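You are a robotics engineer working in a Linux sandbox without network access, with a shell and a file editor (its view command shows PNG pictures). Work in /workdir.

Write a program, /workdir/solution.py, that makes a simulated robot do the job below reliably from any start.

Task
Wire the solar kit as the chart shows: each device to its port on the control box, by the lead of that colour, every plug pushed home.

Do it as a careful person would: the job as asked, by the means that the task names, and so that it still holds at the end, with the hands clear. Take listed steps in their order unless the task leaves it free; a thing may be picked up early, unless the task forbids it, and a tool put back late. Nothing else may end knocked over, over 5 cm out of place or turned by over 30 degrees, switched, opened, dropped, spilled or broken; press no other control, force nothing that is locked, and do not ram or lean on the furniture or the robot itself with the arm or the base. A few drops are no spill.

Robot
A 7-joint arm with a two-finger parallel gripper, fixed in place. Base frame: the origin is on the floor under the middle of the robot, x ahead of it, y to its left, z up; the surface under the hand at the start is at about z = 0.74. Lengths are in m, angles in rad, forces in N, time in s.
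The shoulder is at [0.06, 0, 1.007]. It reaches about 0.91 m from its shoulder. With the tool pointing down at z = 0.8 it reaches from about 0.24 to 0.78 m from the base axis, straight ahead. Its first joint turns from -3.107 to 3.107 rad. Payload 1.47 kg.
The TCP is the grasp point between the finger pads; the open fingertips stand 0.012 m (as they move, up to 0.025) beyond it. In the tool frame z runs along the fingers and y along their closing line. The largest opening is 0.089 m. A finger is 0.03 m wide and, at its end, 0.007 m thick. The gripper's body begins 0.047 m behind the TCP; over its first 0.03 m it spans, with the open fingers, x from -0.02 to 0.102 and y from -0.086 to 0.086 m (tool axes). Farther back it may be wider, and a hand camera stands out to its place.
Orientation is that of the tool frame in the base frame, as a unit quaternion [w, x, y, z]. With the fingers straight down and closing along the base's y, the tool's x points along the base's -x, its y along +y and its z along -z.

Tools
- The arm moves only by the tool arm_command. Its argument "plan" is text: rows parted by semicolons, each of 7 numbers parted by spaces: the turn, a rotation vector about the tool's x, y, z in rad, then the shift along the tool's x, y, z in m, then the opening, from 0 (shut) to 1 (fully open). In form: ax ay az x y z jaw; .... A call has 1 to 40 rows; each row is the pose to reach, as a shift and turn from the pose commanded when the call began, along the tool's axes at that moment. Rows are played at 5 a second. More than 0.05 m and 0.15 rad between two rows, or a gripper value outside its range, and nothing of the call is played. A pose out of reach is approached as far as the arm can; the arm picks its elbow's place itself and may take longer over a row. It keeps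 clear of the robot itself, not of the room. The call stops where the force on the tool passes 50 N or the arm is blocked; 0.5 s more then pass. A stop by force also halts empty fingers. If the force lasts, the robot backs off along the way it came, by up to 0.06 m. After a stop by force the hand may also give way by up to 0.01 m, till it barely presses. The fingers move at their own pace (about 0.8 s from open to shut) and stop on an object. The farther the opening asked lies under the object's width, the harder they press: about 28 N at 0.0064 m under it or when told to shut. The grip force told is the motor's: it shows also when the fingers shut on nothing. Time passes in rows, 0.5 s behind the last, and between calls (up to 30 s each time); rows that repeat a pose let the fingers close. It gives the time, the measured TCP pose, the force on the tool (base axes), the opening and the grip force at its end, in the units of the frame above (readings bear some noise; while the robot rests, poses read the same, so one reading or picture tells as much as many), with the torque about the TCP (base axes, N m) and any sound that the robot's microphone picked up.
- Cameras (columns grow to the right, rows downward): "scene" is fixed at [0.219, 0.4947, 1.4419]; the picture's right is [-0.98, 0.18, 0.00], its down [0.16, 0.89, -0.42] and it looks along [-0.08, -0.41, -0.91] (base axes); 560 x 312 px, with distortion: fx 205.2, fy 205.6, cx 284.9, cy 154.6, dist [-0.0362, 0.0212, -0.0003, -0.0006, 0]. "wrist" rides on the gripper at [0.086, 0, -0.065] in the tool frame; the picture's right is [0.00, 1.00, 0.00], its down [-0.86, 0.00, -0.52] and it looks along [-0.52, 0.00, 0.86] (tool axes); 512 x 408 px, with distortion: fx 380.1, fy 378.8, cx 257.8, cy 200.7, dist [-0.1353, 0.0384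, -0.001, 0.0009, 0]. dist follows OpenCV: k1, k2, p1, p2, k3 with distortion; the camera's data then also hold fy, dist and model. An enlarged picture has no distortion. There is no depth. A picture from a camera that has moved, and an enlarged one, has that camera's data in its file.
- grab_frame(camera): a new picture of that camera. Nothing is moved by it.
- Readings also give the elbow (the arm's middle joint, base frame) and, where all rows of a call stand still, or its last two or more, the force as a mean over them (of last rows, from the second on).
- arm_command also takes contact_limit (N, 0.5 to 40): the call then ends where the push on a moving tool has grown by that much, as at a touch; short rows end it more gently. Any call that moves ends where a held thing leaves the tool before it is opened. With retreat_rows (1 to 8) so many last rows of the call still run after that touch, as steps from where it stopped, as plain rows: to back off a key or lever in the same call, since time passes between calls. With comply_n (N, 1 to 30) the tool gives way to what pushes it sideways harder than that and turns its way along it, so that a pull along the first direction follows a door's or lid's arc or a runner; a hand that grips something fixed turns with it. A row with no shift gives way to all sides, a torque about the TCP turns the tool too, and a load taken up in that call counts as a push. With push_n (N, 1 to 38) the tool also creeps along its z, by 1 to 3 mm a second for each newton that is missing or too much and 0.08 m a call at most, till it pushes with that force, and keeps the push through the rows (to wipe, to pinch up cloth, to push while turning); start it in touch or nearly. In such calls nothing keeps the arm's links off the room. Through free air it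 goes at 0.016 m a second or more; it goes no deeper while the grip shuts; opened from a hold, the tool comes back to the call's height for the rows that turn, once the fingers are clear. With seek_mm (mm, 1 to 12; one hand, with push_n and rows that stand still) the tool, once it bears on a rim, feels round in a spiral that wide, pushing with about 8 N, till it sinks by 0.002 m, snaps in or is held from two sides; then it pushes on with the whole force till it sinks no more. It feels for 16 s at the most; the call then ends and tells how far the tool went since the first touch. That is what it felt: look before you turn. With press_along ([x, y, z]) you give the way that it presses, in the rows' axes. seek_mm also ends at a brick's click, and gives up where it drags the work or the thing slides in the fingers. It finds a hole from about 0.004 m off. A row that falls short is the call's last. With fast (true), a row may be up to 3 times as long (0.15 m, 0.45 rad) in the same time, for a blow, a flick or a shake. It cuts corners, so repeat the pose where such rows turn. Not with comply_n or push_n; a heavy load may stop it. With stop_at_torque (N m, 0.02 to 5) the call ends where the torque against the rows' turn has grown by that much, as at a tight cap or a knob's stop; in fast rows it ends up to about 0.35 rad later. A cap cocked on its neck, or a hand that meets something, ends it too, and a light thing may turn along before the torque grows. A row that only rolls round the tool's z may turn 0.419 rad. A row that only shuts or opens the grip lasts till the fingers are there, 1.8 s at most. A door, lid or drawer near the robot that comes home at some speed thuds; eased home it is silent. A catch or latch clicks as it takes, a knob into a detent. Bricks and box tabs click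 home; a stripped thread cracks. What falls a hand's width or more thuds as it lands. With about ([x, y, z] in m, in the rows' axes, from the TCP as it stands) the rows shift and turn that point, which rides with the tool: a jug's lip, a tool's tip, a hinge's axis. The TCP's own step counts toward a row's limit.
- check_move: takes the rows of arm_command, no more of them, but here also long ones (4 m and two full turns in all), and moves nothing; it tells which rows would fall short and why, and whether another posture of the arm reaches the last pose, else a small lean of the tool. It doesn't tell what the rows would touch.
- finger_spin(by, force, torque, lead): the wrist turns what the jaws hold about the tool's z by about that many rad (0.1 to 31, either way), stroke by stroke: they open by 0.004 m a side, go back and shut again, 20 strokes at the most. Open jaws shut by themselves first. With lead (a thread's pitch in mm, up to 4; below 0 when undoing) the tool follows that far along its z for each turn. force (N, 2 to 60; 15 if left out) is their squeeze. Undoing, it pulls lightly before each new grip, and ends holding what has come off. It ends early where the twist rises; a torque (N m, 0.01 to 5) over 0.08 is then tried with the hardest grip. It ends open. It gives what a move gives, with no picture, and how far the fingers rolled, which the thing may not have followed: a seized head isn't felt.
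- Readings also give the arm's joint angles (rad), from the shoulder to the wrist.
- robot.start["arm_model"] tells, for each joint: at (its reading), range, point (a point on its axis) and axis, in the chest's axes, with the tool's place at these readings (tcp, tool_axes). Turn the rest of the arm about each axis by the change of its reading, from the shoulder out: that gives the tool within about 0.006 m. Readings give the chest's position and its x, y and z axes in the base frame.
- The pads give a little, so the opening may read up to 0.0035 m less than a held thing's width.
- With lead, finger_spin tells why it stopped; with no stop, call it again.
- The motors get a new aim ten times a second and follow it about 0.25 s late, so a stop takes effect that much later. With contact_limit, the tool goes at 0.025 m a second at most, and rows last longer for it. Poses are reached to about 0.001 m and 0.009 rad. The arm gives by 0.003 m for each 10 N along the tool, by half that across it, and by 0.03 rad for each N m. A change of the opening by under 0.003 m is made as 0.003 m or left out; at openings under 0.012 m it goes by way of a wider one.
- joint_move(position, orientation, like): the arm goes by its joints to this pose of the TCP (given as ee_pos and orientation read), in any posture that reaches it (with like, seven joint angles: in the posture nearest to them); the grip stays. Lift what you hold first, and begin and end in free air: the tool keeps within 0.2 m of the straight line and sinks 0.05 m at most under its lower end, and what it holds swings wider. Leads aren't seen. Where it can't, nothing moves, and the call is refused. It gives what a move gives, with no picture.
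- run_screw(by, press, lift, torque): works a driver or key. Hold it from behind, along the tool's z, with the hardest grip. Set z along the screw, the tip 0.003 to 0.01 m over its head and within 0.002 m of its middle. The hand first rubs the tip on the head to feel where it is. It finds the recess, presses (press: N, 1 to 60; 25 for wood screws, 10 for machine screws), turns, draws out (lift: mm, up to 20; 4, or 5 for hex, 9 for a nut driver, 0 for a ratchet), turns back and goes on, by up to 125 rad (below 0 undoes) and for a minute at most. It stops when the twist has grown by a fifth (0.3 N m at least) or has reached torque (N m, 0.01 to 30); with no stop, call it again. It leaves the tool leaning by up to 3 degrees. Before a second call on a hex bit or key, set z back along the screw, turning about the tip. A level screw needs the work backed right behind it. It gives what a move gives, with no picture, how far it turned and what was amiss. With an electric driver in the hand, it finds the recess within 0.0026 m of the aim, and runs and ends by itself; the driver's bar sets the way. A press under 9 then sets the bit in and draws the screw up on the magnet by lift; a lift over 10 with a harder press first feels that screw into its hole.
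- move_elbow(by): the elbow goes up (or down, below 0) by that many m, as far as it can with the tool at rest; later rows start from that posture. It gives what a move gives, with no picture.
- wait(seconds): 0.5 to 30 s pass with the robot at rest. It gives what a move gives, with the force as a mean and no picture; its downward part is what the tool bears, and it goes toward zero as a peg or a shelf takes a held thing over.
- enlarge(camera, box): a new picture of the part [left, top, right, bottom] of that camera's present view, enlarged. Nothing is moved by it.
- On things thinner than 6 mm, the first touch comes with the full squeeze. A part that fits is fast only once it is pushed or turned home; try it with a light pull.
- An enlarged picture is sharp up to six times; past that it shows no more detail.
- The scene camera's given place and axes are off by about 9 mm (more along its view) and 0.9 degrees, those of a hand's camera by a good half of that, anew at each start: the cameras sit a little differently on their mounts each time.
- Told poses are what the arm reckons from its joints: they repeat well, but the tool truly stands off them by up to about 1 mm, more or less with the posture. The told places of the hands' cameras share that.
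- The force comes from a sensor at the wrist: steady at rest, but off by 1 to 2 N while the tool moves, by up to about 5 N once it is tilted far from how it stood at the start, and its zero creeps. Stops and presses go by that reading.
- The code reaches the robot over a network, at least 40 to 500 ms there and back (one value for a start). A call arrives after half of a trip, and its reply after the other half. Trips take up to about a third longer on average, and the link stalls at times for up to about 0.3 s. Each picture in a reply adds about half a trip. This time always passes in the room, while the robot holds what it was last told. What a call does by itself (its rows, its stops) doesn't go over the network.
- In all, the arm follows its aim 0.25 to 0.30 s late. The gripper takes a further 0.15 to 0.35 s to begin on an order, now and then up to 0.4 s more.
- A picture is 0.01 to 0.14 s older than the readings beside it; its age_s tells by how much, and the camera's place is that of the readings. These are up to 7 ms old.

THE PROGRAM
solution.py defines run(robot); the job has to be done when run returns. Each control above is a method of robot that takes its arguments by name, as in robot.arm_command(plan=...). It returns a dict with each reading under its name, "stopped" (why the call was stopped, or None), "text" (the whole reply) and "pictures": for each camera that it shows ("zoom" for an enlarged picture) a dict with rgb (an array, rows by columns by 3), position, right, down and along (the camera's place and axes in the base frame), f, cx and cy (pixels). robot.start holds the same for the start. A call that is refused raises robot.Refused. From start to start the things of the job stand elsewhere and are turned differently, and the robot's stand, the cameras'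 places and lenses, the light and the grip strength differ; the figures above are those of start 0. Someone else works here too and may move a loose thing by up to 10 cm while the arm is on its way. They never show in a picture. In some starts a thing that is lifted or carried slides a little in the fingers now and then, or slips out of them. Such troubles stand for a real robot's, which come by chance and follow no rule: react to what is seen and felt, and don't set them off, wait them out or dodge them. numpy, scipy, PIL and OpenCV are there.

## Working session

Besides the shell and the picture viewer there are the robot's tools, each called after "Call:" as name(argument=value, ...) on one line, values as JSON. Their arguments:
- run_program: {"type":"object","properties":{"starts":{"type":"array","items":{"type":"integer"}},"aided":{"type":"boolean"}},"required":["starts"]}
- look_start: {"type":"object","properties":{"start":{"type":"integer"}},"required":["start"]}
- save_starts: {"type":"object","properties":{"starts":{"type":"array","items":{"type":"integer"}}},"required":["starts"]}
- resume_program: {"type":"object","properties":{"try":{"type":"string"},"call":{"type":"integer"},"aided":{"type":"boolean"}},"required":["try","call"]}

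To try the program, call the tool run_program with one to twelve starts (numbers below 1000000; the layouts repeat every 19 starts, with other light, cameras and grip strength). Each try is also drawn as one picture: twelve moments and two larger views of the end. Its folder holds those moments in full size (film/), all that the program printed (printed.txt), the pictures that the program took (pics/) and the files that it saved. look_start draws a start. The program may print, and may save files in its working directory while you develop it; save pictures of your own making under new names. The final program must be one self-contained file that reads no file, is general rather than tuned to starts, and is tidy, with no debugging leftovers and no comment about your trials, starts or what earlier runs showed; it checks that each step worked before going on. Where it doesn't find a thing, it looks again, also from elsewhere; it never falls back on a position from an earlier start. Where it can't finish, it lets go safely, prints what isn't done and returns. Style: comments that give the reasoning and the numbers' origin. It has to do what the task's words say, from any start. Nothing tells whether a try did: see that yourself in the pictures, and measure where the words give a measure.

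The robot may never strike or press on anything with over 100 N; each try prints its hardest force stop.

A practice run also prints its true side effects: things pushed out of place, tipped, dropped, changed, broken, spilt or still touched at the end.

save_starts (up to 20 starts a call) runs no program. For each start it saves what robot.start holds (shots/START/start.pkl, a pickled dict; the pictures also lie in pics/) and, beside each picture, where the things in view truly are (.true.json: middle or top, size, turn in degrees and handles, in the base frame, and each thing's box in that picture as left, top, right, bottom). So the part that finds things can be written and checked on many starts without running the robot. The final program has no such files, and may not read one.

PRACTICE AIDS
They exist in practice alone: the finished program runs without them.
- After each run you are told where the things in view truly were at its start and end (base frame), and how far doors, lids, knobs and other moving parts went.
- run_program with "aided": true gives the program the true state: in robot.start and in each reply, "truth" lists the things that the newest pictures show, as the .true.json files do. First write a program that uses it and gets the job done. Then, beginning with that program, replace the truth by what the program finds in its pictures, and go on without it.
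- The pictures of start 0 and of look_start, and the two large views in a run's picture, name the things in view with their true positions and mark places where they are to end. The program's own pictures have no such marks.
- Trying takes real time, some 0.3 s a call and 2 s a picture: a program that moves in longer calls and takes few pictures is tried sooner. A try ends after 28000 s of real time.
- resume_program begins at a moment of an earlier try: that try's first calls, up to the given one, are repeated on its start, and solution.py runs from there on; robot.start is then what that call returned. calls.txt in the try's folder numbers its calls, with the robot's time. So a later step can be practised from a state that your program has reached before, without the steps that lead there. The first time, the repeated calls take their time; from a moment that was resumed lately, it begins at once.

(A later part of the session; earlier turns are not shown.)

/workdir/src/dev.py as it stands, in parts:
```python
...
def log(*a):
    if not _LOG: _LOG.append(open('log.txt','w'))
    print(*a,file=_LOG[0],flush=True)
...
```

```bash
cd /workdir; cat > sm.py <<'E'
import sys,re
# one line per action
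for r in sys.argv[1:]:
    print('==',r); out=[]; cur=None
    for l in open(f'/workdir/runs/{r}/log.txt'):
        if l.startswith('>>'):
            m=re.match(r'>> (.*?) (yellow|red|blue|green|white) \[\s*(\S+)\s+(\S+)\s*\] (.*?) ?t \S+ call (\d+)',l)
            out.append('%s %s %s(%.0f,%.0f)%s:'%(m[6],m[1].replace('move by ','').replace('plug in','IN'),m[2][0],float(m[3])*100,float(m[4])*100,m[5].replace(' port','').replace(' lamp','').replace('solar ','').replace('desk ','')))
        elif not out and 'REFUSED' not in l and not l.startswith(('END','DOUBT')): continue
        elif 'insert' in l: out[-1]+=' '+l.split()[1]+(' F%.0f'%F)
        elif re.match(r'\s+\[.*\] \[',l):
            f=-float(l.split('[')[2].split()[0]); F=f if abs(f)<1 else max(F,f) if 'F' in dir() else f
        elif 'REFUSED' in l: out=out or ['']; out[-1]+=' REF'
        elif l.startswith(('DOUBT','BOX','NOTE')): out=out or ['']; out[-1]+=' '+l.strip()
        elif 'opening' in l:
            o=float(l.split()[1])
            if not(0.0115<o<0.0145 or 0.016<o<0.0185 or 0.003<o<0.005): out[-1]+=' op%.1f'%(o*1e3)
        elif 'lowered' in l:
            h=float(l.split()[1])
            if h>0.0025 and not('body' in out[-1] and h<0.006): out[-1]+=' low%.1f'%(h*1e3)
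        elif 'mismatch' in l and float(l.split('mismatch')[1].split()[0])>0.45: out[-1]+=' mis'
        elif 'stop:' in l and not re.search(r'row \d+: the force on the tool changed.*\[\s*\S+\s+\S+\s+0\.00[0-5]',l): out[-1]+=' STOP('+('force' if 'force' in l else l.split('stop:')[1][:45].strip())+')'
        elif 'HEARD' in l and 'snap' not in l: out[-1]+=' '+l.split(':')[1].strip()
        elif l.startswith('check'):
            v=l.split()[-1]
            if v=='None' or abs(float(v))>0.0015: out[-1]+=' | '+l.strip()[:30]
        elif l.startswith(('END','TIMES')): out.append(l.strip())
    print('\n'.join(out) if len(sys.argv)<3 else '; '.join(o for o in out if not o.startswith('TIMES')))
E
python3 sm.py 021_start{0,1,4,7,9,12}; tail -1 runs/021_start0/log.txt
```

```text
== 021_start0
34 IN g(-10,3)FAN: home F10; 70 IN g(-15,1)fan: home F11; 106 IN y(-8,9)panel: home F14; 142 IN y(-14,15)SOLAR: home F10; 176 IN w(-12,-10)radio: home F13; 217 IN w(-17,-9)USB: home F13; 261 IN b(-22,-5)LAMP 2: missed F8 home F19; 308 IN b(-27,-7)tube: home F9; 343 body r(-16,-24): op8.0; 361 drag r(-19,-18): STOP(force) low3.1; 378 drag r(-19,-18): STOP(force) low3.3; 395 drag r(-20,-18): STOP(force) low3.5; 412 drag r(-20,-18): op2.9; 432 body r(-19,-17): low6.8; 449 body r(-20,-9):; 472 IN r(-25,-13)LAMP 1: missed F8 home F16; END ['round lamp'] real 1419
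== 021_start1
32 IN w(-7,-17)USB: home F10; 72 rake w(-1,-18):; 88 IN w(-6,-14)radio: home F18; 133 IN y(-13,-7)panel: home F11; 166 IN y(-16,-1)SOLAR: home F8; 199 rake g(-6,7): STOP(force) low3.5; 216 IN g(-10,10)FAN: STOP(force) STOP(force); 239 body g(-10,7):; 258 IN g(-10,2)FAN: STOP(force) low7.6; 272 IN g(-10,2)FAN: low2.7; 286 IN g(-11,2)FAN: missed F12 stuck F20; 334 cord g(-20,9):; 352 IN g(-25,4)fan: missed F8 home F9; 389 IN r(-20,-16)LAMP 1: DOUBT LAMP 1 port BOX MOVED; 426 IN r(-20,-16)LAMP 1: missed F10 home F11; 473 rake r(-2,1): STOP(force) low10.3; 490 rake r(-2,1): STOP(force) low3.2; 507 IN b(-22,9)LAMP 2: DOUBT LAMP 2 port thud, thud 526; 532 drag r(-2,1): STOP(force) low4.2; 545 drag r(-2,1): STOP(force) low4.2; END ['LAMP 2 port', 'round lamp', 'tube lamp'] real 1820
== 021_start4
30 IN w(-7,-24)radio: REF REF REF REF REF REF REF REF; 48 IN w(-7,-24)radio: home F15 REF REF; 89 IN w(-11,-23)USB: home F13 REF REF; 131 IN g(-8,1)FAN: home F12; 166 IN g(-14,-4)fan: missed F12 home F15; 208 IN r(-18,-17)LAMP 1: home F16 REF; 246 cord r(-21,3):; 264 IN r(-16,3)round: REF REF REF REF REF REF REF; 282 IN r(-16,3)round: missed F9 home F8; 327 cord y(-17,7):; 345 IN y(-14,8)panel: missed F9 home F22; 396 IN y(-19,6)SOLAR: missed F8 home F13; 440 cord b(-25,8):; 458 IN b(-23,7)LAMP 2: home F17; 495 drag b(-2,0): op2.5 STOP(force); 517 drag b(-2,0): op2.5 STOP(force); 537 cord b(-2,1): STOP(force) low6.1; 554 rake b(-2,0): REF; 564 rake b(-2,0): REF; END ['tube lamp'] real 1664
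== 021_start7
32 IN w(-7,-14)radio: home F11; 73 IN g(-12,9)fan: home F10; 106 cord g(-4,3):; 130 IN g(-8,5)FAN: home F9; 170 IN y(-16,-4)panel: home F20; 210 IN y(-21,-5)SOLAR: home F9; 245 IN r(-19,-22)LAMP 1: missed F11 home F18; 294 IN r(-31,-15)round: home F9; 330 rake w(-1,-42): STOP(force) low3.8; 347 rake w(-1,-42):; 364 cord b(-23,10):; 384 IN b(-19,6)LAMP 2: home F22; 420 IN b(-24,-10)tube: missed F8 home F12; 461 drag w(-3,-4): op2.9; 481 drag w(-10,-8): low2.8; 496 drag w(-10,-8): op2.3; END ['USB port'] real 1659
== 021_start9
 REF; 34 IN w(-7,-16)USB: home F13; 74 cord w(-2,-16):; 96 IN w(-8,-27)radio: home F18; 137 IN g(-10,0)fan: missed F9 home F14; 181 rake g(-1,-6):; 202 IN g(-6,-2)FAN: home F11; 240 IN y(-15,-4)panel: home F9; 274 body r(-11,-17):; 293 IN r(-8,-18)LAMP 1: DOUBT LAMP 1 port; 318 IN r(-7,-19)LAMP 1: DOUBT LAMP 1 port; 341 IN r(-4,-19)LAMP 1: STOP(force) low8.7; 359 IN r(-4,-19)LAMP 1: STOP(force) low9.4; 377 IN r(-3,-19)LAMP 1: STOP(force) low10.0; 395 cord r(-3,-19): op2.8; 415 IN r(-10,-34)LAMP 1: DOUBT LAMP 1 port; 440 IN r(-10,-34)LAMP 1: DOUBT LAMP 1 port; 465 IN r(-10,-34)LAMP 1: DOUBT LAMP 1 port; 490 body r(-10,-34):; 513 IN r(-12,-36)LAMP 1: DOUBT LAMP 1 port; 538 IN r(-12,-36)LAMP 1: DOUBT LAMP 1 port; 563 IN r(-12,-36)LAMP 1: DOUBT LAMP 1 port; 590 body r(-12,-36):; END ['SOLAR port', 'LAMP 1 port', 'LAMP 2 port', 'round lamp', 'tube lamp'] real 2071
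== 021_start12
 REF; 34 IN w(-8,-16)radio: home F14; 77 IN y(-9,-5)panel: home F18; 119 IN y(-13,-7)SOLAR: home F13; 155 rake g(-5,15):; 172 IN g(-9,14)fan: home F12; 208 rake g(-5,12): REF; 218 IN g(-5,12)FAN: DOUBT FAN port; 241 cord g(-6,12): op2.9; 261 IN g(-23,5)FAN: DOUBT FAN port; 282 IN g(-23,5)FAN: DOUBT FAN port; 303 IN g(-23,5)FAN: DOUBT FAN port; 324 body g(-24,5):; 341 IN g(-23,2)FAN: DOUBT FAN port; 362 IN g(-23,2)FAN: DOUBT FAN port; 383 IN g(-23,2)FAN: DOUBT FAN port; 404 body g(-23,3):; 421 cord g(-23,2):; 439 cord g(-23,4):; 457 IN g(-19,4)FAN: DOUBT FAN port; 478 IN g(-19,5)FAN: DOUBT FAN port; 501 IN g(-19,4)FAN: DOUBT FAN port; 524 body g(-19,4):; END ['LAMP 1 port', 'LAMP 2 port', 'FAN port', 'USB port', 'round lamp', 'tube lamp'] real 1768
TIMES {'joint_move': (102, 161), 'grab_frame': (52, 33), 'arm_command': (281, 525), 'enlarge': (35, 26), 'arm_command+cl': (50, 635)}
```

```bash
cd /workdir && wc -l src/*.py && cat src/head.py src/dev.py src/arm.py
```

```text
  209 src/arm.py
   27 src/dev.py
   49 src/head.py
  260 src/job.py
  247 src/kit.py
  176 src/plan.py
  216 src/see.py
  129 src/table.py
 1313 total
"""Wires the solar kit: five leads, ten plugs, seen with the hand camera alone once the control box is found."""
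import itertools
from dataclasses import dataclass, field, replace

import cv2
import numpy as np
from scipy.ndimage import map_coordinates
from scipy.optimize import least_squares, minimize
from scipy.spatial.transform import Rotation

# The chart, in the order of the box's ports from left to right: lead colour, port, device.
CHART = (('yellow', 'SOLAR', 'solar panel'), ('red', 'LAMP 1', 'round lamp'), ('blue', 'LAMP 2', 'tube lamp'),
         ('green', 'FAN', 'desk fan'), ('white', 'USB', 'radio'))
USB_LEAD = 'white'

# The kit's measures (m), taken from enlarged pictures.
TABLE = 0.74
BOX = (0.11, 0.21, 0.105)           # depth, width, height
PORT_PITCH = 0.038
SOCKET_LEVEL = TABLE + 0.035        # the same on the box and on the devices
DEVICE_TOP = 1.0                    # the solar panel's upper edge, with a margin
TABLE_FRONT, TABLE_RIGHT, TABLE_LEFT = -0.33, -0.47, 0.42     # the table's edges from the middle of the row
HALF_BODY = 0.014                   # a plug's body is 28 mm long
PIN = 0.009
CORD = 0.004
LEAD_LENGTH = 0.47                  # from body to body

# log(red / green) and log(blue / green) of each lead, less those of the wood: this cancels the colour cast.
TINTS = {'yellow': (0.04, -0.98), 'red': (0.82, 0.07), 'blue': (-0.66, 0.82), 'green': (-0.83, -0.24),
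         'white': (-0.14, 0.26)}

# The hand.
FULL_OPENING = 0.089
TIP = 0.025                         # nearly shut fingers end this far beyond the TCP
LEAN = 0.3                          # fingers forward by this much keep the hand off the lamps
GRIP_BACK = 0.012                   # the TCP stands this far behind the middle of a plug's body
CARRY = TABLE + 0.125               # the TCP's height on the way to a socket
LEAST_ROOM = 0.04                   # rad that a planned way has to leave to every joint's limit
MAST = np.array([-0.10, 0.18])      # the pole on the robot's stand, which the elbow has to avoid

UP = np.array([0.0, 0.0, 1.0])


def plug_width(colour):
    return 0.017 if colour == USB_LEAD else 0.013


def plug_height(colour):
    return 0.011 if colour == USB_LEAD else 0.013
import pickle, time
np.set_printoptions(precision=4,suppress=True,linewidth=170)
_LOG=[]
def log(*a):
    if not _LOG: _LOG.append(open('log.txt','w'))
    print(*a,file=_LOG[0],flush=True)
_T0=time.time(); _CALLS=[0]; _TIMES={}
class counted:
    def __init__(s,r): s._r=r
    def __getattr__(s,k):
        v=getattr(s._r,k)
        if k in('start','Refused'): return v
        def f(**a):
            _CALLS[0]+=1; t=time.time(); T=_TIMES.setdefault(k+('+cl' if 'contact_limit' in a else ''),[0,0])
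            try: r=v(**a)
            finally: T[0]+=1; T[1]+=time.time()-t
            if 'heard' in r['text']: log('      HEARD',r['text'].split('heard')[1].split('\n')[0],_CALLS[0])
            return r
        return f
def dump_map(job,ranked):
    M=job.table; COL={'yellow':(255,220,0),'red':(255,40,40),'blue':(60,100,255),'green':(0,220,60),'white':(255,255,255)}
    im=np.clip(sum(M.layers[k][...,None]*np.array(COL[k]) for k in COL)*0.8+40*~np.isfinite(M.range)[...,None],0,255).astype(np.uint8)
    px=lambda P:tuple(int(x) for x in ((P-M.corner)@M.axes.T/M.STEP)[::-1])
    for p in ranked: cv2.arrowedLine(im,px(p.middle),px(p.middle+heading(p.yaw)*0.035),(255,0,255),2)
    cv2.imwrite('map_%03d.png'%_CALLS[0],im[::-1,::-1,::-1])
    k=job.kit; pickle.dump(dict(layers={c:cv2.imencode('.png',np.uint8(v*255))[1] for c,v in M.layers.items()},wood=M.wood,origin=k.origin,yaw=k.yaw,box=k.box,box_yaw=k.box_yaw,mount=job.eye.mount,q=job.arm.q,tried=job.tried,
        sockets=[(s.place,s.yaw,s.filled) for s in k.sockets],start={a:job.arm.robot.start[a] for a in ('arm_model','chest position','chest axes','ee_pos','orientation','joint angles','opening')}),open('state_%03d.pkl'%_CALLS[0],'wb'))


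def unit(v):
    v = np.asarray(v, float)
    return v / np.linalg.norm(v, axis=-1, keepdims=True)


def heading(yaw):
    return np.array([np.cos(yaw), np.sin(yaw), 0.0])


def left_of(yaw):
    return heading(yaw + np.pi / 2)


def bearing(v):
    return np.arctan2(v[..., 1], v[..., 0])


def at_level(p, z):
    return np.array([p[0], p[1], z])


def wrap(a):
    return (a + np.pi) % (2 * np.pi) - np.pi


def turn(rotvec):
    return Rotation.from_rotvec(rotvec).as_matrix()


def turn_of(R):
    return Rotation.from_matrix(R).as_rotvec()


def from_quat(q):
    return Rotation.from_quat([q[1], q[2], q[3], q[0]]).as_matrix()


def tool(yaw, lean=0.0, roll=0.0):
    return Rotation.from_euler('ZXY', [yaw, roll, -lean]).as_matrix() @ np.diag([-1.0, 1.0, -1.0])


class Kinematics:
    def __init__(self, start):
        m = start['arm_model']
        chest, axes = np.array(start['chest position']), np.array(start['chest axes']).T
        self.at, self.limits = np.array(m['at']), np.array(m['range'])
        self.points = np.array(m['point']) @ axes.T + chest
        self.axes = unit(np.array(m['axis']) @ axes.T)
        self.tcp = axes @ m['tcp'] + chest
        self.tool = Rotation.from_matrix(axes @ np.array(m['tool_axes']).T).as_matrix()
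        self.cross = np.array([np.cross(np.eye(3), a) for a in self.axes])

    def chain(self, Q):
        n = len(Q)
        R, t = np.tile(np.eye(3), (n, 1, 1)), np.zeros((n, 3))
        points, axes = np.empty((n, 7, 3)), np.empty((n, 7, 3))
        for i, K in enumerate(self.cross):
            points[:, i], axes[:, i] = R @ self.points[i] + t, R @ self.axes[i]
            a = (Q[:, i] - self.at[i])[:, None, None]
            R = R @ (np.eye(3) + np.sin(a) * K + (1 - np.cos(a)) * (K @ K))
            t = points[:, i] - R @ self.points[i]
        p = R @ self.tcp + t
        J = np.concatenate([np.cross(axes, p[:, None] - points), axes], 2).transpose(0, 2, 1)
        return p, R @ self.tool, J, points

    def track(self, Q, p, R, steps):
        for k in range(steps + 1):
            now, Rn, J, points = self.chain(Q)
            e = np.c_[p - now, turn_of(R @ Rn.transpose(0, 2, 1))]
            if k == steps:
                return Q, np.abs(e).max(1) < 2e-3, points
            Jt = J.transpose(0, 2, 1)
            d = (Jt @ np.linalg.solve(J @ Jt + 2e-5 * np.eye(6), e[..., None]))[..., 0]
            Q = Q + d / np.maximum(1, np.abs(d).max(1, keepdims=True) / 0.4)

    def room(self, Q, points):
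        joints = np.minimum(Q - self.limits[:, 0], self.limits[:, 1] - Q).min(1)
        elbow = points[:, 3]
        mast = np.linalg.norm(elbow[:, :2] - MAST, axis=1)
        return np.minimum.reduce([joints, (elbow[:, 2] - 1.06) * 4, (mast - 0.13) * 6, (Q[:, 3] - 0.55),
                                  np.full(len(Q), 0.4)])

    def postures(self, p, R):
        az = np.arctan2(p[1], p[0] - 0.06)
        seeds = np.array([[az + a, b, -a, 2.2, 0, 0.7, 0] for a in np.arange(-2.5, 2.6, 0.5)
                          for b in (-0.9, -0.5, -0.2, 0.2, 0.5, 0.9)])
        seeds[:, 6] = wrap(az - np.arctan2(R[1, 0], R[0, 0]))
        Q, ok, _ = self.track(seeds, p, R, 25)
        Q = Q[ok]
        if not len(Q):
            return Q
        null = np.linalg.svd(self.chain(Q)[2])[2][:, -1]
        Q = np.vstack([Q + s * null for s in (-0.4, -0.2, 0, 0.2, 0.4)])
        Q, ok, points = self.track(Q, p, R, 4)
        Q[:, ::2] = wrap(Q[:, ::2])
        Q = Q[ok & (self.room(Q, points) > 0.02) & (np.abs(Q[:, 4]) < 1.9)]
        return Q[np.unique(np.round(Q / 0.15), axis=0, return_index=True)[1]]

    def follow(self, Q, poses):
        room = np.full(len(Q), np.inf)
        for p, R in poses:
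            Q, ok, points = self.track(Q, p, R, 2)
            room = np.minimum(room, np.where(ok, self.room(Q, points), -1))
        return Q, room


def between(p, R, way, step=0.04, swing=0.13):
    out = []
    for p1, R1 in way:
        rv = turn_of(R.T @ R1)
        n = max(1, int(np.ceil(max(np.linalg.norm(p1 - p) / step, np.linalg.norm(rv) / swing))))
        out += [(p + (p1 - p) * k / n, R @ turn(rv * k / n)) for k in range(1, n + 1)]
        p, R = p1, R1
    return out


def hand_points(p, R, jaw):
    """Corners of the hand's outline: fingertips, finger roots, knuckles, body, camera and the block opposite it."""
    parts = [((-0.015, 0.015), jaw / 2 + 0.007, (0.025,)), ((-0.016, 0.016), jaw / 2 + 0.014, (0.013,)),
             ((-0.007, 0.007), jaw / 2 + 0.051, (-0.043,)), ((-0.02, 0.033), 0.051, (-0.047,)),
             ((-0.037, 0.037), 0.047, (-0.15,)), ((0.085, 0.112), 0.013, (-0.065, -0.095)),
             ((-0.056,), 0.02, (-0.079, -0.117))]
    return np.vstack([block(x, (-y, y), z) for x, y, z in parts]) @ R.T + p


class Arm:
    """Moves in the base frame. p and R are the tool's place and axes as last measured."""

    def __init__(self, robot):
        self.robot, self.kin = robot, Kinematics(robot.start)
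        self.note(robot.start)
        self.jaw = min(self.opening, FULL_OPENING)
        self.gap = lambda points: points[:, 2].min() - DEVICE_TOP

    def note(self, reply):
        self.reply = reply
        self.p, self.R = np.array(reply['ee_pos']), from_quat(reply['orientation'])
        self.q, self.opening = np.array(reply['joint angles']), reply['opening']

    def play(self, poses, jaw=None, **options):
        """Plays poses as rows. True if the last one was reached with no stop."""
        self.jaw = self.jaw if jaw is None else jaw
        while poses:
            part, poses = poses[:40], poses[40:]
            rows = [(*turn_of(self.R.T @ R), *self.R.T @ (p - self.p), self.jaw / FULL_OPENING) for p, R in part]
            self.note(self.robot.arm_command(plan='; '.join(' '.join('%.5f' % v for v in row) for row in rows), **options))
            if self.reply['stopped'] or np.linalg.norm(self.p - part[-1][0]) > 0.015:
                log('      stop:', str(self.reply['stopped'])[:70], self.p - part[-1][0], np.round(self.reply['ft_force'], 1))
                return False
        return True

    def move(self, way, jaw=None, step=0.035, **options):
        return self.play(between(self.p, self.R, way, step), jaw, **options)

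    def shift(self, by, **options):
        return self.move([(self.p + by, self.R)], **options)

    def grip(self, jaw):
        if abs(jaw - self.jaw) > 0.001:
            self.play([(self.p, self.R)], jaw)

    def jump(self, p, R, q):
        x, y, z, w = Rotation.from_matrix(R).as_quat()
        try:
            self.note(self.robot.joint_move(position=[float(v) for v in p], like=[float(v) for v in q],
                                            orientation=[float(v) for v in (w, x, y, z)]))
        except self.robot.Refused:
            log('      REFUSED', p, q, self.q)
            return False
        return np.linalg.norm(self.p - p) < 0.01

    def posture(self, p, R, then=()):
        """(joint angles, room) of the posture at p, R from which the way `then` can be followed."""
        Q = self.kin.postures(p, R)
        if not len(Q):
            return None, -1.0
        room = self.kin.follow(Q, [(p, R)] + between(p, R, then))[1]
        k = np.argmax(np.minimum(room, 0.22) * 12 - np.abs(Q - self.q).max(1) * 0.3 - 10 * (room < LEAST_ROOM))
        return Q[k], room[k]

    def can_follow(self, way):
        return self.posture(*way[0], way[1:])[1] >= LEAST_ROOM

    def clearance(self, way, jaw):
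        """The hand's least distance from all that stands on the table, along a way."""
        return min(self.gap(hand_points(p, R, jaw)) for p, R in [way[0]] + between(*way[0], way[1:], 0.015))

    def path_is_free(self, q):
        p, R, _, _ = self.kin.chain(np.linspace(self.q, q, 25))
        points = [hand_points(*pose, self.jaw) for pose in zip(p, R)]
        gaps = np.array([min(self.gap(hand), hand[:, 2].min() - TABLE - 0.02) for hand in points])
        return gaps.min() > min(0.03, gaps[0] - 0.004, gaps[-1] - 0.004)

    def reach(self, p, R, then=()):
        """Takes the empty hand to p, R by its joints, by way of the open air if need be."""
        q, room = self.posture(p, R, then)
        log('      reach', p, 'room %.2f' % room, q) if room < 0.05 else None
        if q is None:
            return False
        if self.path_is_free(q) and self.jump(p, R, q):
            return True
        self.move([(aloft(self.p), self.R)])
        return self.jump(aloft(p), R, self.kin.track(q[None], aloft(p), R, 8)[0][0]) and self.jump(p, R, q)


def aloft(p):
    return np.r_[unit(p[:2]) * np.clip(np.hypot(*p[:2]), 0.36, 0.45), max(p[2], 1.1)]
```

```bash
cd /workdir && cat src/see.py src/table.py
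```

```text
class Picture:
    """A picture with its camera; mount is the camera's shift and turn from where it is told to be."""

    def __init__(self, data, mount=np.zeros(6)):
        self.data, self.rgb = data, data['rgb']
        self.height, self.width = self.rgb.shape[:2]
        told = Rotation.from_matrix(np.array([data['right'], data['down'], data['along']]).T).as_matrix()
        self.c, self.R = data['position'] + told @ mount[:3], told @ turn(mount[3:])
        self.K = np.array([[data['f'], 0, data['cx']], [0, data.get('fy', data['f']), data['cy']], [0, 0, 1.0]])
        self.dist = np.array(data.get('dist', np.zeros(5)), float)

    def rays(self, pixels):
        flat = cv2.undistortPoints(np.array(pixels, float).reshape(-1, 1, 2), self.K, self.dist).reshape(-1, 2)
        return unit(np.c_[flat, np.ones(len(flat))] @ self.R.T)

    def on_level(self, pixels, z):
        rays = self.rays(pixels)
        return self.c + rays * ((z - self.c[2]) / rays[:, 2:])

    def pixels(self, points):
        local = (np.asarray(points) - self.c) @ self.R
        x, y = (np.clip(local[..., k] / np.maximum(local[..., 2], 1e-3), -2, 2) for k in (0, 1))
        k1, k2, p1, p2, k3 = self.dist
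        r2 = x * x + y * y
        radial = 1 + r2 * (k1 + r2 * (k2 + r2 * k3))
        u = x * radial + 2 * p1 * x * y + p2 * (r2 + 2 * x * x)
        v = y * radial + 2 * p2 * x * y + p1 * (r2 + 2 * y * y)
        return np.stack([self.K[0, 0] * u + self.K[0, 2], self.K[1, 1] * v + self.K[1, 2]], -1)

    def sample(self, points, hidden=None):
        """The colours at a grid of points, and which of them show in the picture."""
        uv = self.pixels(points).astype(np.float32)
        inside = (uv > 0).all(-1) & (uv < (self.width - 1, self.height - 1)).all(-1)
        if hidden is not None:
            inside &= cv2.remap(hidden, uv[..., 0], uv[..., 1], cv2.INTER_NEAREST) == 0
        return cv2.remap(self.rgb, uv[..., 0], uv[..., 1], cv2.INTER_CUBIC).astype(np.float32), inside


def blurred(image, across, down=0):
    return cv2.GaussianBlur(image, (0, 0), sigmaX=across, sigmaY=down)


def hull(pixels):
    return cv2.convexHull(np.asarray(pixels, np.float32))[:, 0]


def block(x, y, z):
    return np.array(list(itertools.product(x, y, z)), float)


def is_orange(rgb):
    hue, saturation, value = cv2.split(cv2.cvtColor(rgb.astype(np.float32), cv2.COLOR_RGB2HSV))
    return (hue > 17) & (hue < 31.5) & (saturation > 0.64) & (value > 45)


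def find_box(picture):
    """(overlap, middle of the port face, heading into that face) of the best orange box outline."""
    orange = is_orange(blurred(picture.rgb, 0.7)).astype(np.uint8)
    count, labels, stats, _ = cv2.connectedComponentsWithStats(cv2.morphologyEx(orange, cv2.MORPH_OPEN, np.ones((2, 2))))
    corners = block((-BOX[0] / 2, BOX[0] / 2), (-BOX[1] / 2, BOX[1] / 2), (TABLE, TABLE + BOX[2]))
    best = (0.0, None, None)
    for k in 1 + np.argsort(-stats[1:, cv2.CC_STAT_AREA])[:5]:
        seen = hull(np.argwhere(labels == k)[:, ::-1])
        middle = picture.on_level(seen.mean(0), TABLE + BOX[2] / 2)[0]
        if stats[k, cv2.CC_STAT_AREA] < 100 or not 0.3 < np.hypot(*middle[:2]) < 1.0:
            continue

        def miss(x):
            model = hull(picture.pixels(corners @ turn(UP * x[2]).T + (x[0], x[1], 0)))
            both = cv2.intersectConvexConvex(model, seen)[0]
            return 1 - both / (cv2.contourArea(model) + cv2.contourArea(seen) - both)

        facing = np.arctan2(middle[1], middle[0])
        for yaw in facing + np.array([-0.5, 0, 0.5]):
            x = np.array([*middle[:2], yaw])
            fit = minimize(miss, x, method='Nelder-Mead', options=dict(
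                initial_simplex=[x, *(x + np.diag([0.02, 0.02, 0.2]))], xatol=5e-4, fatol=1e-3))
            if 1 - fit.fun > best[0] and abs(fit.x[2] - facing) < 1.1:
                best = (1 - fit.fun, np.array([*fit.x[:2], SOCKET_LEVEL]) - heading(fit.x[2]) * BOX[0] / 2, fit.x[2])
    return best


def ruler(half, step):
    return np.arange(-int(half / step), int(half / step) + 1) * step


@dataclass
class Spot:
    """Something that looks like a socket in a picture."""
    score: float
    picture: Picture
    pixel: np.ndarray
    usb: bool
    ground: np.ndarray          # the colour of the face around it
    shade: float                # the face's brightness over that of the rim, which is the same grey on all sockets

    def place(self, level=SOCKET_LEVEL):
        return self.picture.on_level(self.pixel, level)[0]

    def kind(self):
        """What the face around the socket looks like."""
        redness = np.log((self.ground[0] + 1) / (self.ground[1] + 1))
        if self.usb:
            return 'brown' if redness > 0.3 and self.shade < 0.8 else None
        return 'teal' if redness < -0.22 else None if redness > 0.35 else 'dark' if self.shade < 0.47 else 'pale'


def socket_spots(picture, middle, yaw, usb, reach):
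    """Places that look like a socket on the upright face through `middle`, within reach (sideways, up) of it.

    Each patch of the face is explained as an even ground, a hole and a rim; the score is the share of the
    patch's contrast that hole and rim account for. The best comes first.
    """
    pixel = np.linalg.norm(middle - picture.c) / picture.K[0, 0]
    step = np.clip(pixel * 0.7, 0.0002, 0.0005)
    x, y = np.meshgrid(ruler(0.0105 if usb else 0.007, step), ruler(0.007, step))
    edge = np.maximum(np.abs(x) - 0.00655, np.abs(y) - 0.0028) if usb else np.hypot(x, y) - 0.00325
    # Seen from above, the face is foreshortened, so it is more blurred up and down than sideways.
    blur = pixel / step * np.array([1, 1 / np.hypot(*unit(middle - picture.c)[:2])])
    hole, outer = (blurred(np.clip((d - edge) / step + 0.5, 0, 1), *blur) for d in (0, 0.00065))
    window = edge < 0.0037
    basis, upper = np.linalg.qr(np.stack([np.ones_like(x), hole, outer - hole], -1)[window])
    a, b = np.meshgrid(ruler(reach[0] + x.max(), step), ruler(reach[1] + y.max(), step))
    grid = middle + a[..., None] * left_of(yaw) + b[..., None] * UP
    rgb, inside = picture.sample(grid)
    grey = blurred(rgb.mean(2), *0.8 * blur).astype(float)

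    def swept(image, weights):
        kernel = np.zeros(x.shape)
        kernel[window] = weights
        return cv2.filter2D(image, -1, kernel)

    parts = np.stack([swept(grey, column) for column in basis.T], -1)
    contrast = swept(grey ** 2, 1) - parts[..., 0] ** 2
    ground, dark, rim = np.moveaxis(parts @ np.linalg.inv(upper).T, -1, 0)
    score = (parts[..., 1:] ** 2).sum(-1) / (contrast + window.sum() * 0.5)
    peak = (score == cv2.dilate(score, np.ones(x.shape))) & (swept(inside.astype(float), 1) > window.sum() - 1)
    peak &= (np.abs(a) <= reach[0]) & (np.abs(b) <= reach[1]) & (dark < 0.5 * np.maximum(rim, 0)) & (rim > dark) & (score > 0.25)
    spots = []
    for i, j in np.argwhere(peak):
        near = score[i - 1:i + 2, j - 1:j + 2]
        dx, dy = ((s[0] - s[2]) / (2 * (s[0] - 2 * s[1] + s[2]) - 1e-12) for s in (near[1], near[:, 1]))
        place = grid[i, j] + (dx * left_of(yaw) + dy * UP) * step
        patch = cv2.getRectSubPix(rgb, x.shape[::-1], (int(j), int(i)))
        spots.append(Spot(score[i, j], picture, picture.pixels(place), usb, np.median(patch[edge > 0.0015], 0),
                          ground[i, j] / max(ground[i, j] + rim[i, j], 1)))
    return sorted(spots, key=lambda spot: -spot.score)


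def tint(rgb):
    logs = np.log(np.maximum(rgb, 0) + 4)
    return logs[..., ::2] - logs[..., 1:2], logs.mean(-1)


def share(chroma, light, colour):
    """From 0 to 1: how much of each pixel is this lead. Chroma and light are given relative to the wood."""
    size = np.hypot(*TINTS[colour])
    a, b = np.float32(TINTS[colour] / size)
    along, across = chroma[..., 0] * a + chroma[..., 1] * b, np.abs(chroma[..., 0] * b - chroma[..., 1] * a)
    part = np.clip((along / size - 0.2) / 0.5, 0, 1) * np.clip((0.17 + 0.3 * along - across) / 0.1, 0, 1)
    if colour == 'white':
        return part * np.clip((light - 0.05) / 0.3, 0, 1) * (along < 2 * size)
    return part * np.clip((light + 1.7) / 0.3, 0, 1)


def plug_shape(colour):
    """A plug's body and its strain relief as two convex point sets; x runs towards the pin."""
    def ring(x, radius):
        angles = np.linspace(0, 2 * np.pi, 20, endpoint=False)
        return np.c_[np.full(20, x), radius * np.cos(angles), radius * np.sin(angles)]

    y, z = plug_width(colour) / 2, plug_height(colour) / 2
    body = (block((-HALF_BODY, HALF_BODY), (-y, y), (-z, z)) if colour == USB_LEAD
            else np.vstack([ring(-HALF_BODY, y), ring(HALF_BODY, y)]))
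    return body, np.vstack([ring(-HALF_BODY, 0.004), ring(-HALF_BODY - 0.01, 0.003)])


def fit_plug(picture, colour, wood, pose, spread, rear_only=False):
    """Fits a plug's outline to a close picture. pose(x) gives its middle and axes, spread how far x may stray from 0.

    Returns x and the share of the outline's area that disagrees with the picture.
    """
    body, relief = plug_shape(colour)

    def depth(parts, x, pixels):
        middle, axes = pose(x)
        depths = []
        for part in parts:
            corners = hull(picture.pixels(middle + part @ axes.T)).astype(float)
            inward = unit(np.roll(corners, -1, 0) - corners)[:, ::-1] * (-1, 1)
            depths.append((pixels @ inward.T - (corners * inward).sum(1)).min(1))
        return np.max(depths, 0)

    x = np.zeros(len(spread))
    millimetre = 0.001 * picture.K[0, 0] / np.linalg.norm(pose(x)[0] - picture.c)
    chroma, light = tint(cv2.GaussianBlur(picture.rgb.astype(np.float32), (0, 0), 1.2))
    # Between the fingers or under the hand, a white plug is only about as bright as the open wood.
    seen = share(chroma - wood[:2], light - wood[2] + (0.9 if colour == 'white' else 0.5), colour)
    stride = max(1, int(millimetre / 3))
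    grid = np.mgrid[:picture.width:stride, :picture.height:stride].reshape(2, -1).T
    cord = block((-HALF_BODY - 0.008, -0.05), (-0.005, 0.005), (-0.008, 0.004))
    left_out = (cord, block((0.008, 0.04), (-0.02, 0.02), (0, 0.007))) if rear_only else (cord,)
    for band, blur in ((5, 0.8), (2, 0.2)):
        pixels = grid[(depth((body, relief), x, grid) > -band * millimetre) & (depth(left_out, x, grid) < 0)]
        if len(pixels) < 50:
            return x, 1.0
        wanted = cv2.GaussianBlur(seen, (0, 0), blur * millimetre)[pixels[:, 1], pixels[:, 0]]

        def drawn(x):
            return 0.5 + 0.5 * np.tanh(depth((body, relief), x, pixels) / (1.4 * blur * millimetre))

        x = least_squares(lambda x: np.r_[(drawn(x) - wanted) * 4 * stride / millimetre, x / spread], x,
                          x_scale=spread, ftol=1e-3, max_nfev=12).x
    return x, np.abs(drawn(x) - wanted).sum() / max(drawn(x).sum(), 1)


@dataclass
class Plug:
    """A plug that lies on the table."""
    colour: str
    middle: np.ndarray
    yaw: float                  # where its pin points
    score: float
    cord: np.ndarray = None     # points along its cord, from the strain relief on


class TableMap:
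    """The table in front of the devices as seen from above, 1 mm to the cell, with a layer for each lead."""
    STEP, FRONT, RIGHT, SHAPE = 0.001, -0.37, -0.52, (380, 1000)

    def __init__(self, origin, yaw, is_open):
        self.axes = np.array([heading(yaw), left_of(yaw)])
        self.corner = at_level(origin, TABLE + 0.005) + (self.FRONT, self.RIGHT) @ self.axes
        self.cells = self.corner + np.moveaxis(np.indices(self.SHAPE), 0, -1) * self.STEP @ self.axes
        self.open = is_open(self.cells)
        self.range = np.full(self.SHAPE, np.inf)
        self.layers = {colour: np.zeros(self.SHAPE, np.float32) for colour in TINTS}
        self.wood = None

    def paste(self, picture, hidden):
        """Takes over what this picture shows from nearer than those before it."""
        rgb, inside = picture.sample(self.cells, hidden)
        inside &= self.open
        if inside.sum() < 1000:
            return
        chroma, light = tint(cv2.GaussianBlur(rgb, (0, 0), 0.7))
        typical = np.median(np.c_[chroma[inside], light[inside]], 0)
        if self.wood is None:
            self.wood = typical
        # The wood's own brightness is taken from the surroundings, since the arm's shadow lies across it.
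        ground = cv2.medianBlur(np.uint8(np.where(inside, light, typical[2]) * 45), 71) / np.float32(45)
        distance = np.linalg.norm(self.cells - picture.c, axis=-1)
        better = inside & (distance < self.range + 0.02)
        self.range[better] = distance[better]
        for colour, layer in self.layers.items():
            layer[better] = share(chroma[better] - self.wood[:2], (light - ground)[better], colour)

    def read(self, layer, points):
        index = (points - self.corner) @ self.axes.T / self.STEP
        return map_coordinates(layer, np.moveaxis(index, -1, 0), order=1)

    def others(self, colour):
        return np.max([layer for name, layer in self.layers.items() if name != colour], 0)

    def plugs(self, colour):
        """The plugs of that colour, best first: a body with a cord behind it and nothing of its colour around it."""
        own, side = self.layers[colour], plug_width(colour) / 2
        covered = np.maximum(own, 0.6 * self.others(colour))
        nose = HALF_BODY + (PIN if colour == USB_LEAD else 0)     # the USB shell is as bright as the body
        body, tail = patch((-0.013, 0.013), side - 0.001), patch((-0.036, -0.015), 0.001)
        around = ((0.5, patch((-0.013, 0.013), side + 0.004, side + 0.0015)),
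                  (0.4, patch((nose + 0.002, nose + 0.007), side)),
                  (0.3, patch((-0.023, -0.016), side + 0.001, 0.0055)))

        def score(middle, yaw):
            return (self.read(covered, placed(body, middle, yaw)).mean(-1)
                    + 0.45 * self.read(covered, placed(tail, middle, yaw)).mean(-1)
                    - sum(weight * self.read(own, placed(part, middle, yaw)).mean(-1) for weight, part in around))

        fill = cv2.GaussianBlur(own, (0, 0), 4)[::3, ::3]
        seeds = np.argwhere(fill > 0.52)
        seeds = self.cells[::3, ::3][tuple(seeds[np.argsort(-fill[tuple(seeds.T)])[:300]].T)]
        yaws = np.linspace(-np.pi, np.pi, 32, endpoint=False)
        scores = np.array([score(seeds, np.full(len(seeds), yaw)) for yaw in yaws])
        found = []
        while scores.size and scores.max() > 0.8 and len(found) < 4:
            k, i = np.unravel_index(scores.argmax(), scores.shape)
            x = np.array([*seeds[i, :2], yaws[k]])
            fit = minimize(lambda x: -score(at_level(x, 0), x[2]), x, method='Nelder-Mead', options=dict(
                initial_simplex=[x, *(x + np.diag([0.002, 0.002, 0.08]))], xatol=1e-3, fatol=1e-3))
            plug = Plug(colour, at_level(fit.x, TABLE + plug_height(colour) / 2), wrap(fit.x[2]), -fit.fun)
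            scores[:, i] = 0
            scores[:, (np.abs((seeds - plug.middle) @ heading(plug.yaw)) < 0.026)
                   & (np.abs((seeds - plug.middle) @ left_of(plug.yaw)) < side + 0.002)] = 0
            found.append(plug)
        found = sorted((plug for plug in found if plug.score > 0.95), key=lambda plug: -plug.score)
        for plug in found:
            plug.cord = self.trace(colour, plug.middle - heading(plug.yaw) * 0.024, plug.yaw + np.pi, 0.3)
        return found

    def clutter(self, colour, cord, plug=None):
        """Two layers of all that lies about besides this cord and plug: anything, and what is thicker than a cord."""
        own = self.layers[colour].copy()
        outline = [(cord, 9)] + ([(placed(patch((-0.02, 0.024), 0), plug.middle, plug.yaw),
                                   round(plug_width(colour) / self.STEP) + 5)] if plug else [])
        for points, width in outline:
            cells = np.round((points - self.corner) @ self.axes.T / self.STEP).astype(np.int32)
            cv2.polylines(own, [cells[:, ::-1].copy()], False, 0, width)
        anything = np.maximum(own, self.others(colour))
        thick = cv2.morphologyEx(np.uint8(anything > 0.5), cv2.MORPH_OPEN, np.ones((7, 7)))
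        return np.float32(blurred(anything, 1) > 0.4), np.float32(cv2.dilate(thick, np.ones((3, 3))))

    def trace(self, colour, point, yaw, length):
        """Follows a cord from a point on, also under other cords. Returns its points, 4 mm apart."""
        ridge = cv2.GaussianBlur(self.layers[colour], (0, 0), 1.5)
        ridge = np.maximum(ridge, 0.35 * cv2.GaussianBlur(self.others(colour), (0, 0), 1.5))
        # Arcs 24 mm long, which may set off a little askew; a cord bends no tighter than a radius of 13 mm.
        askew, bend = (a.ravel() for a in np.meshgrid(np.linspace(-0.3, 0.3, 7), np.linspace(-0.3, 0.3, 13)))
        turns = askew[:, None] + bend[:, None] * np.arange(0.5, 6)
        points = [np.array(point)]
        while len(points) * CORD < length:
            steps = CORD * np.stack([np.cos(yaw + turns), np.sin(yaw + turns), 0 * turns], -1)
            value = self.read(ridge, points[-1] + steps.cumsum(1)).mean(1) - 0.15 * np.abs(askew) - 0.2 * np.abs(bend)
            k = value.argmax()
            if value[k] < 0.22:
                break
            points.append(points[-1] + steps[k, 0])
            yaw += askew[k] + bend[k]
        return np.array(points)


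def patch(along, outer, inner=0.0):
    """Points 2 mm apart or less that fill a strip on either side of the x axis."""
    x = np.linspace(*along, int((along[1] - along[0]) / 0.002) + 2)
    y = np.linspace(inner, outer, int((outer - inner) / 0.002) + 2)
    return block(x, np.unique(np.r_[-y, y]), (0,))


def placed(points, middle, yaw):
    """Points given along and across a heading, for one place or for many."""
    cos, sin = np.cos(yaw)[..., None], np.sin(yaw)[..., None]
    x, y = points[:, 0], points[:, 1]
    return np.asarray(middle)[..., None, :] + np.stack([x * cos - y * sin, x * sin + y * cos, 0 * x * cos], -1)
```

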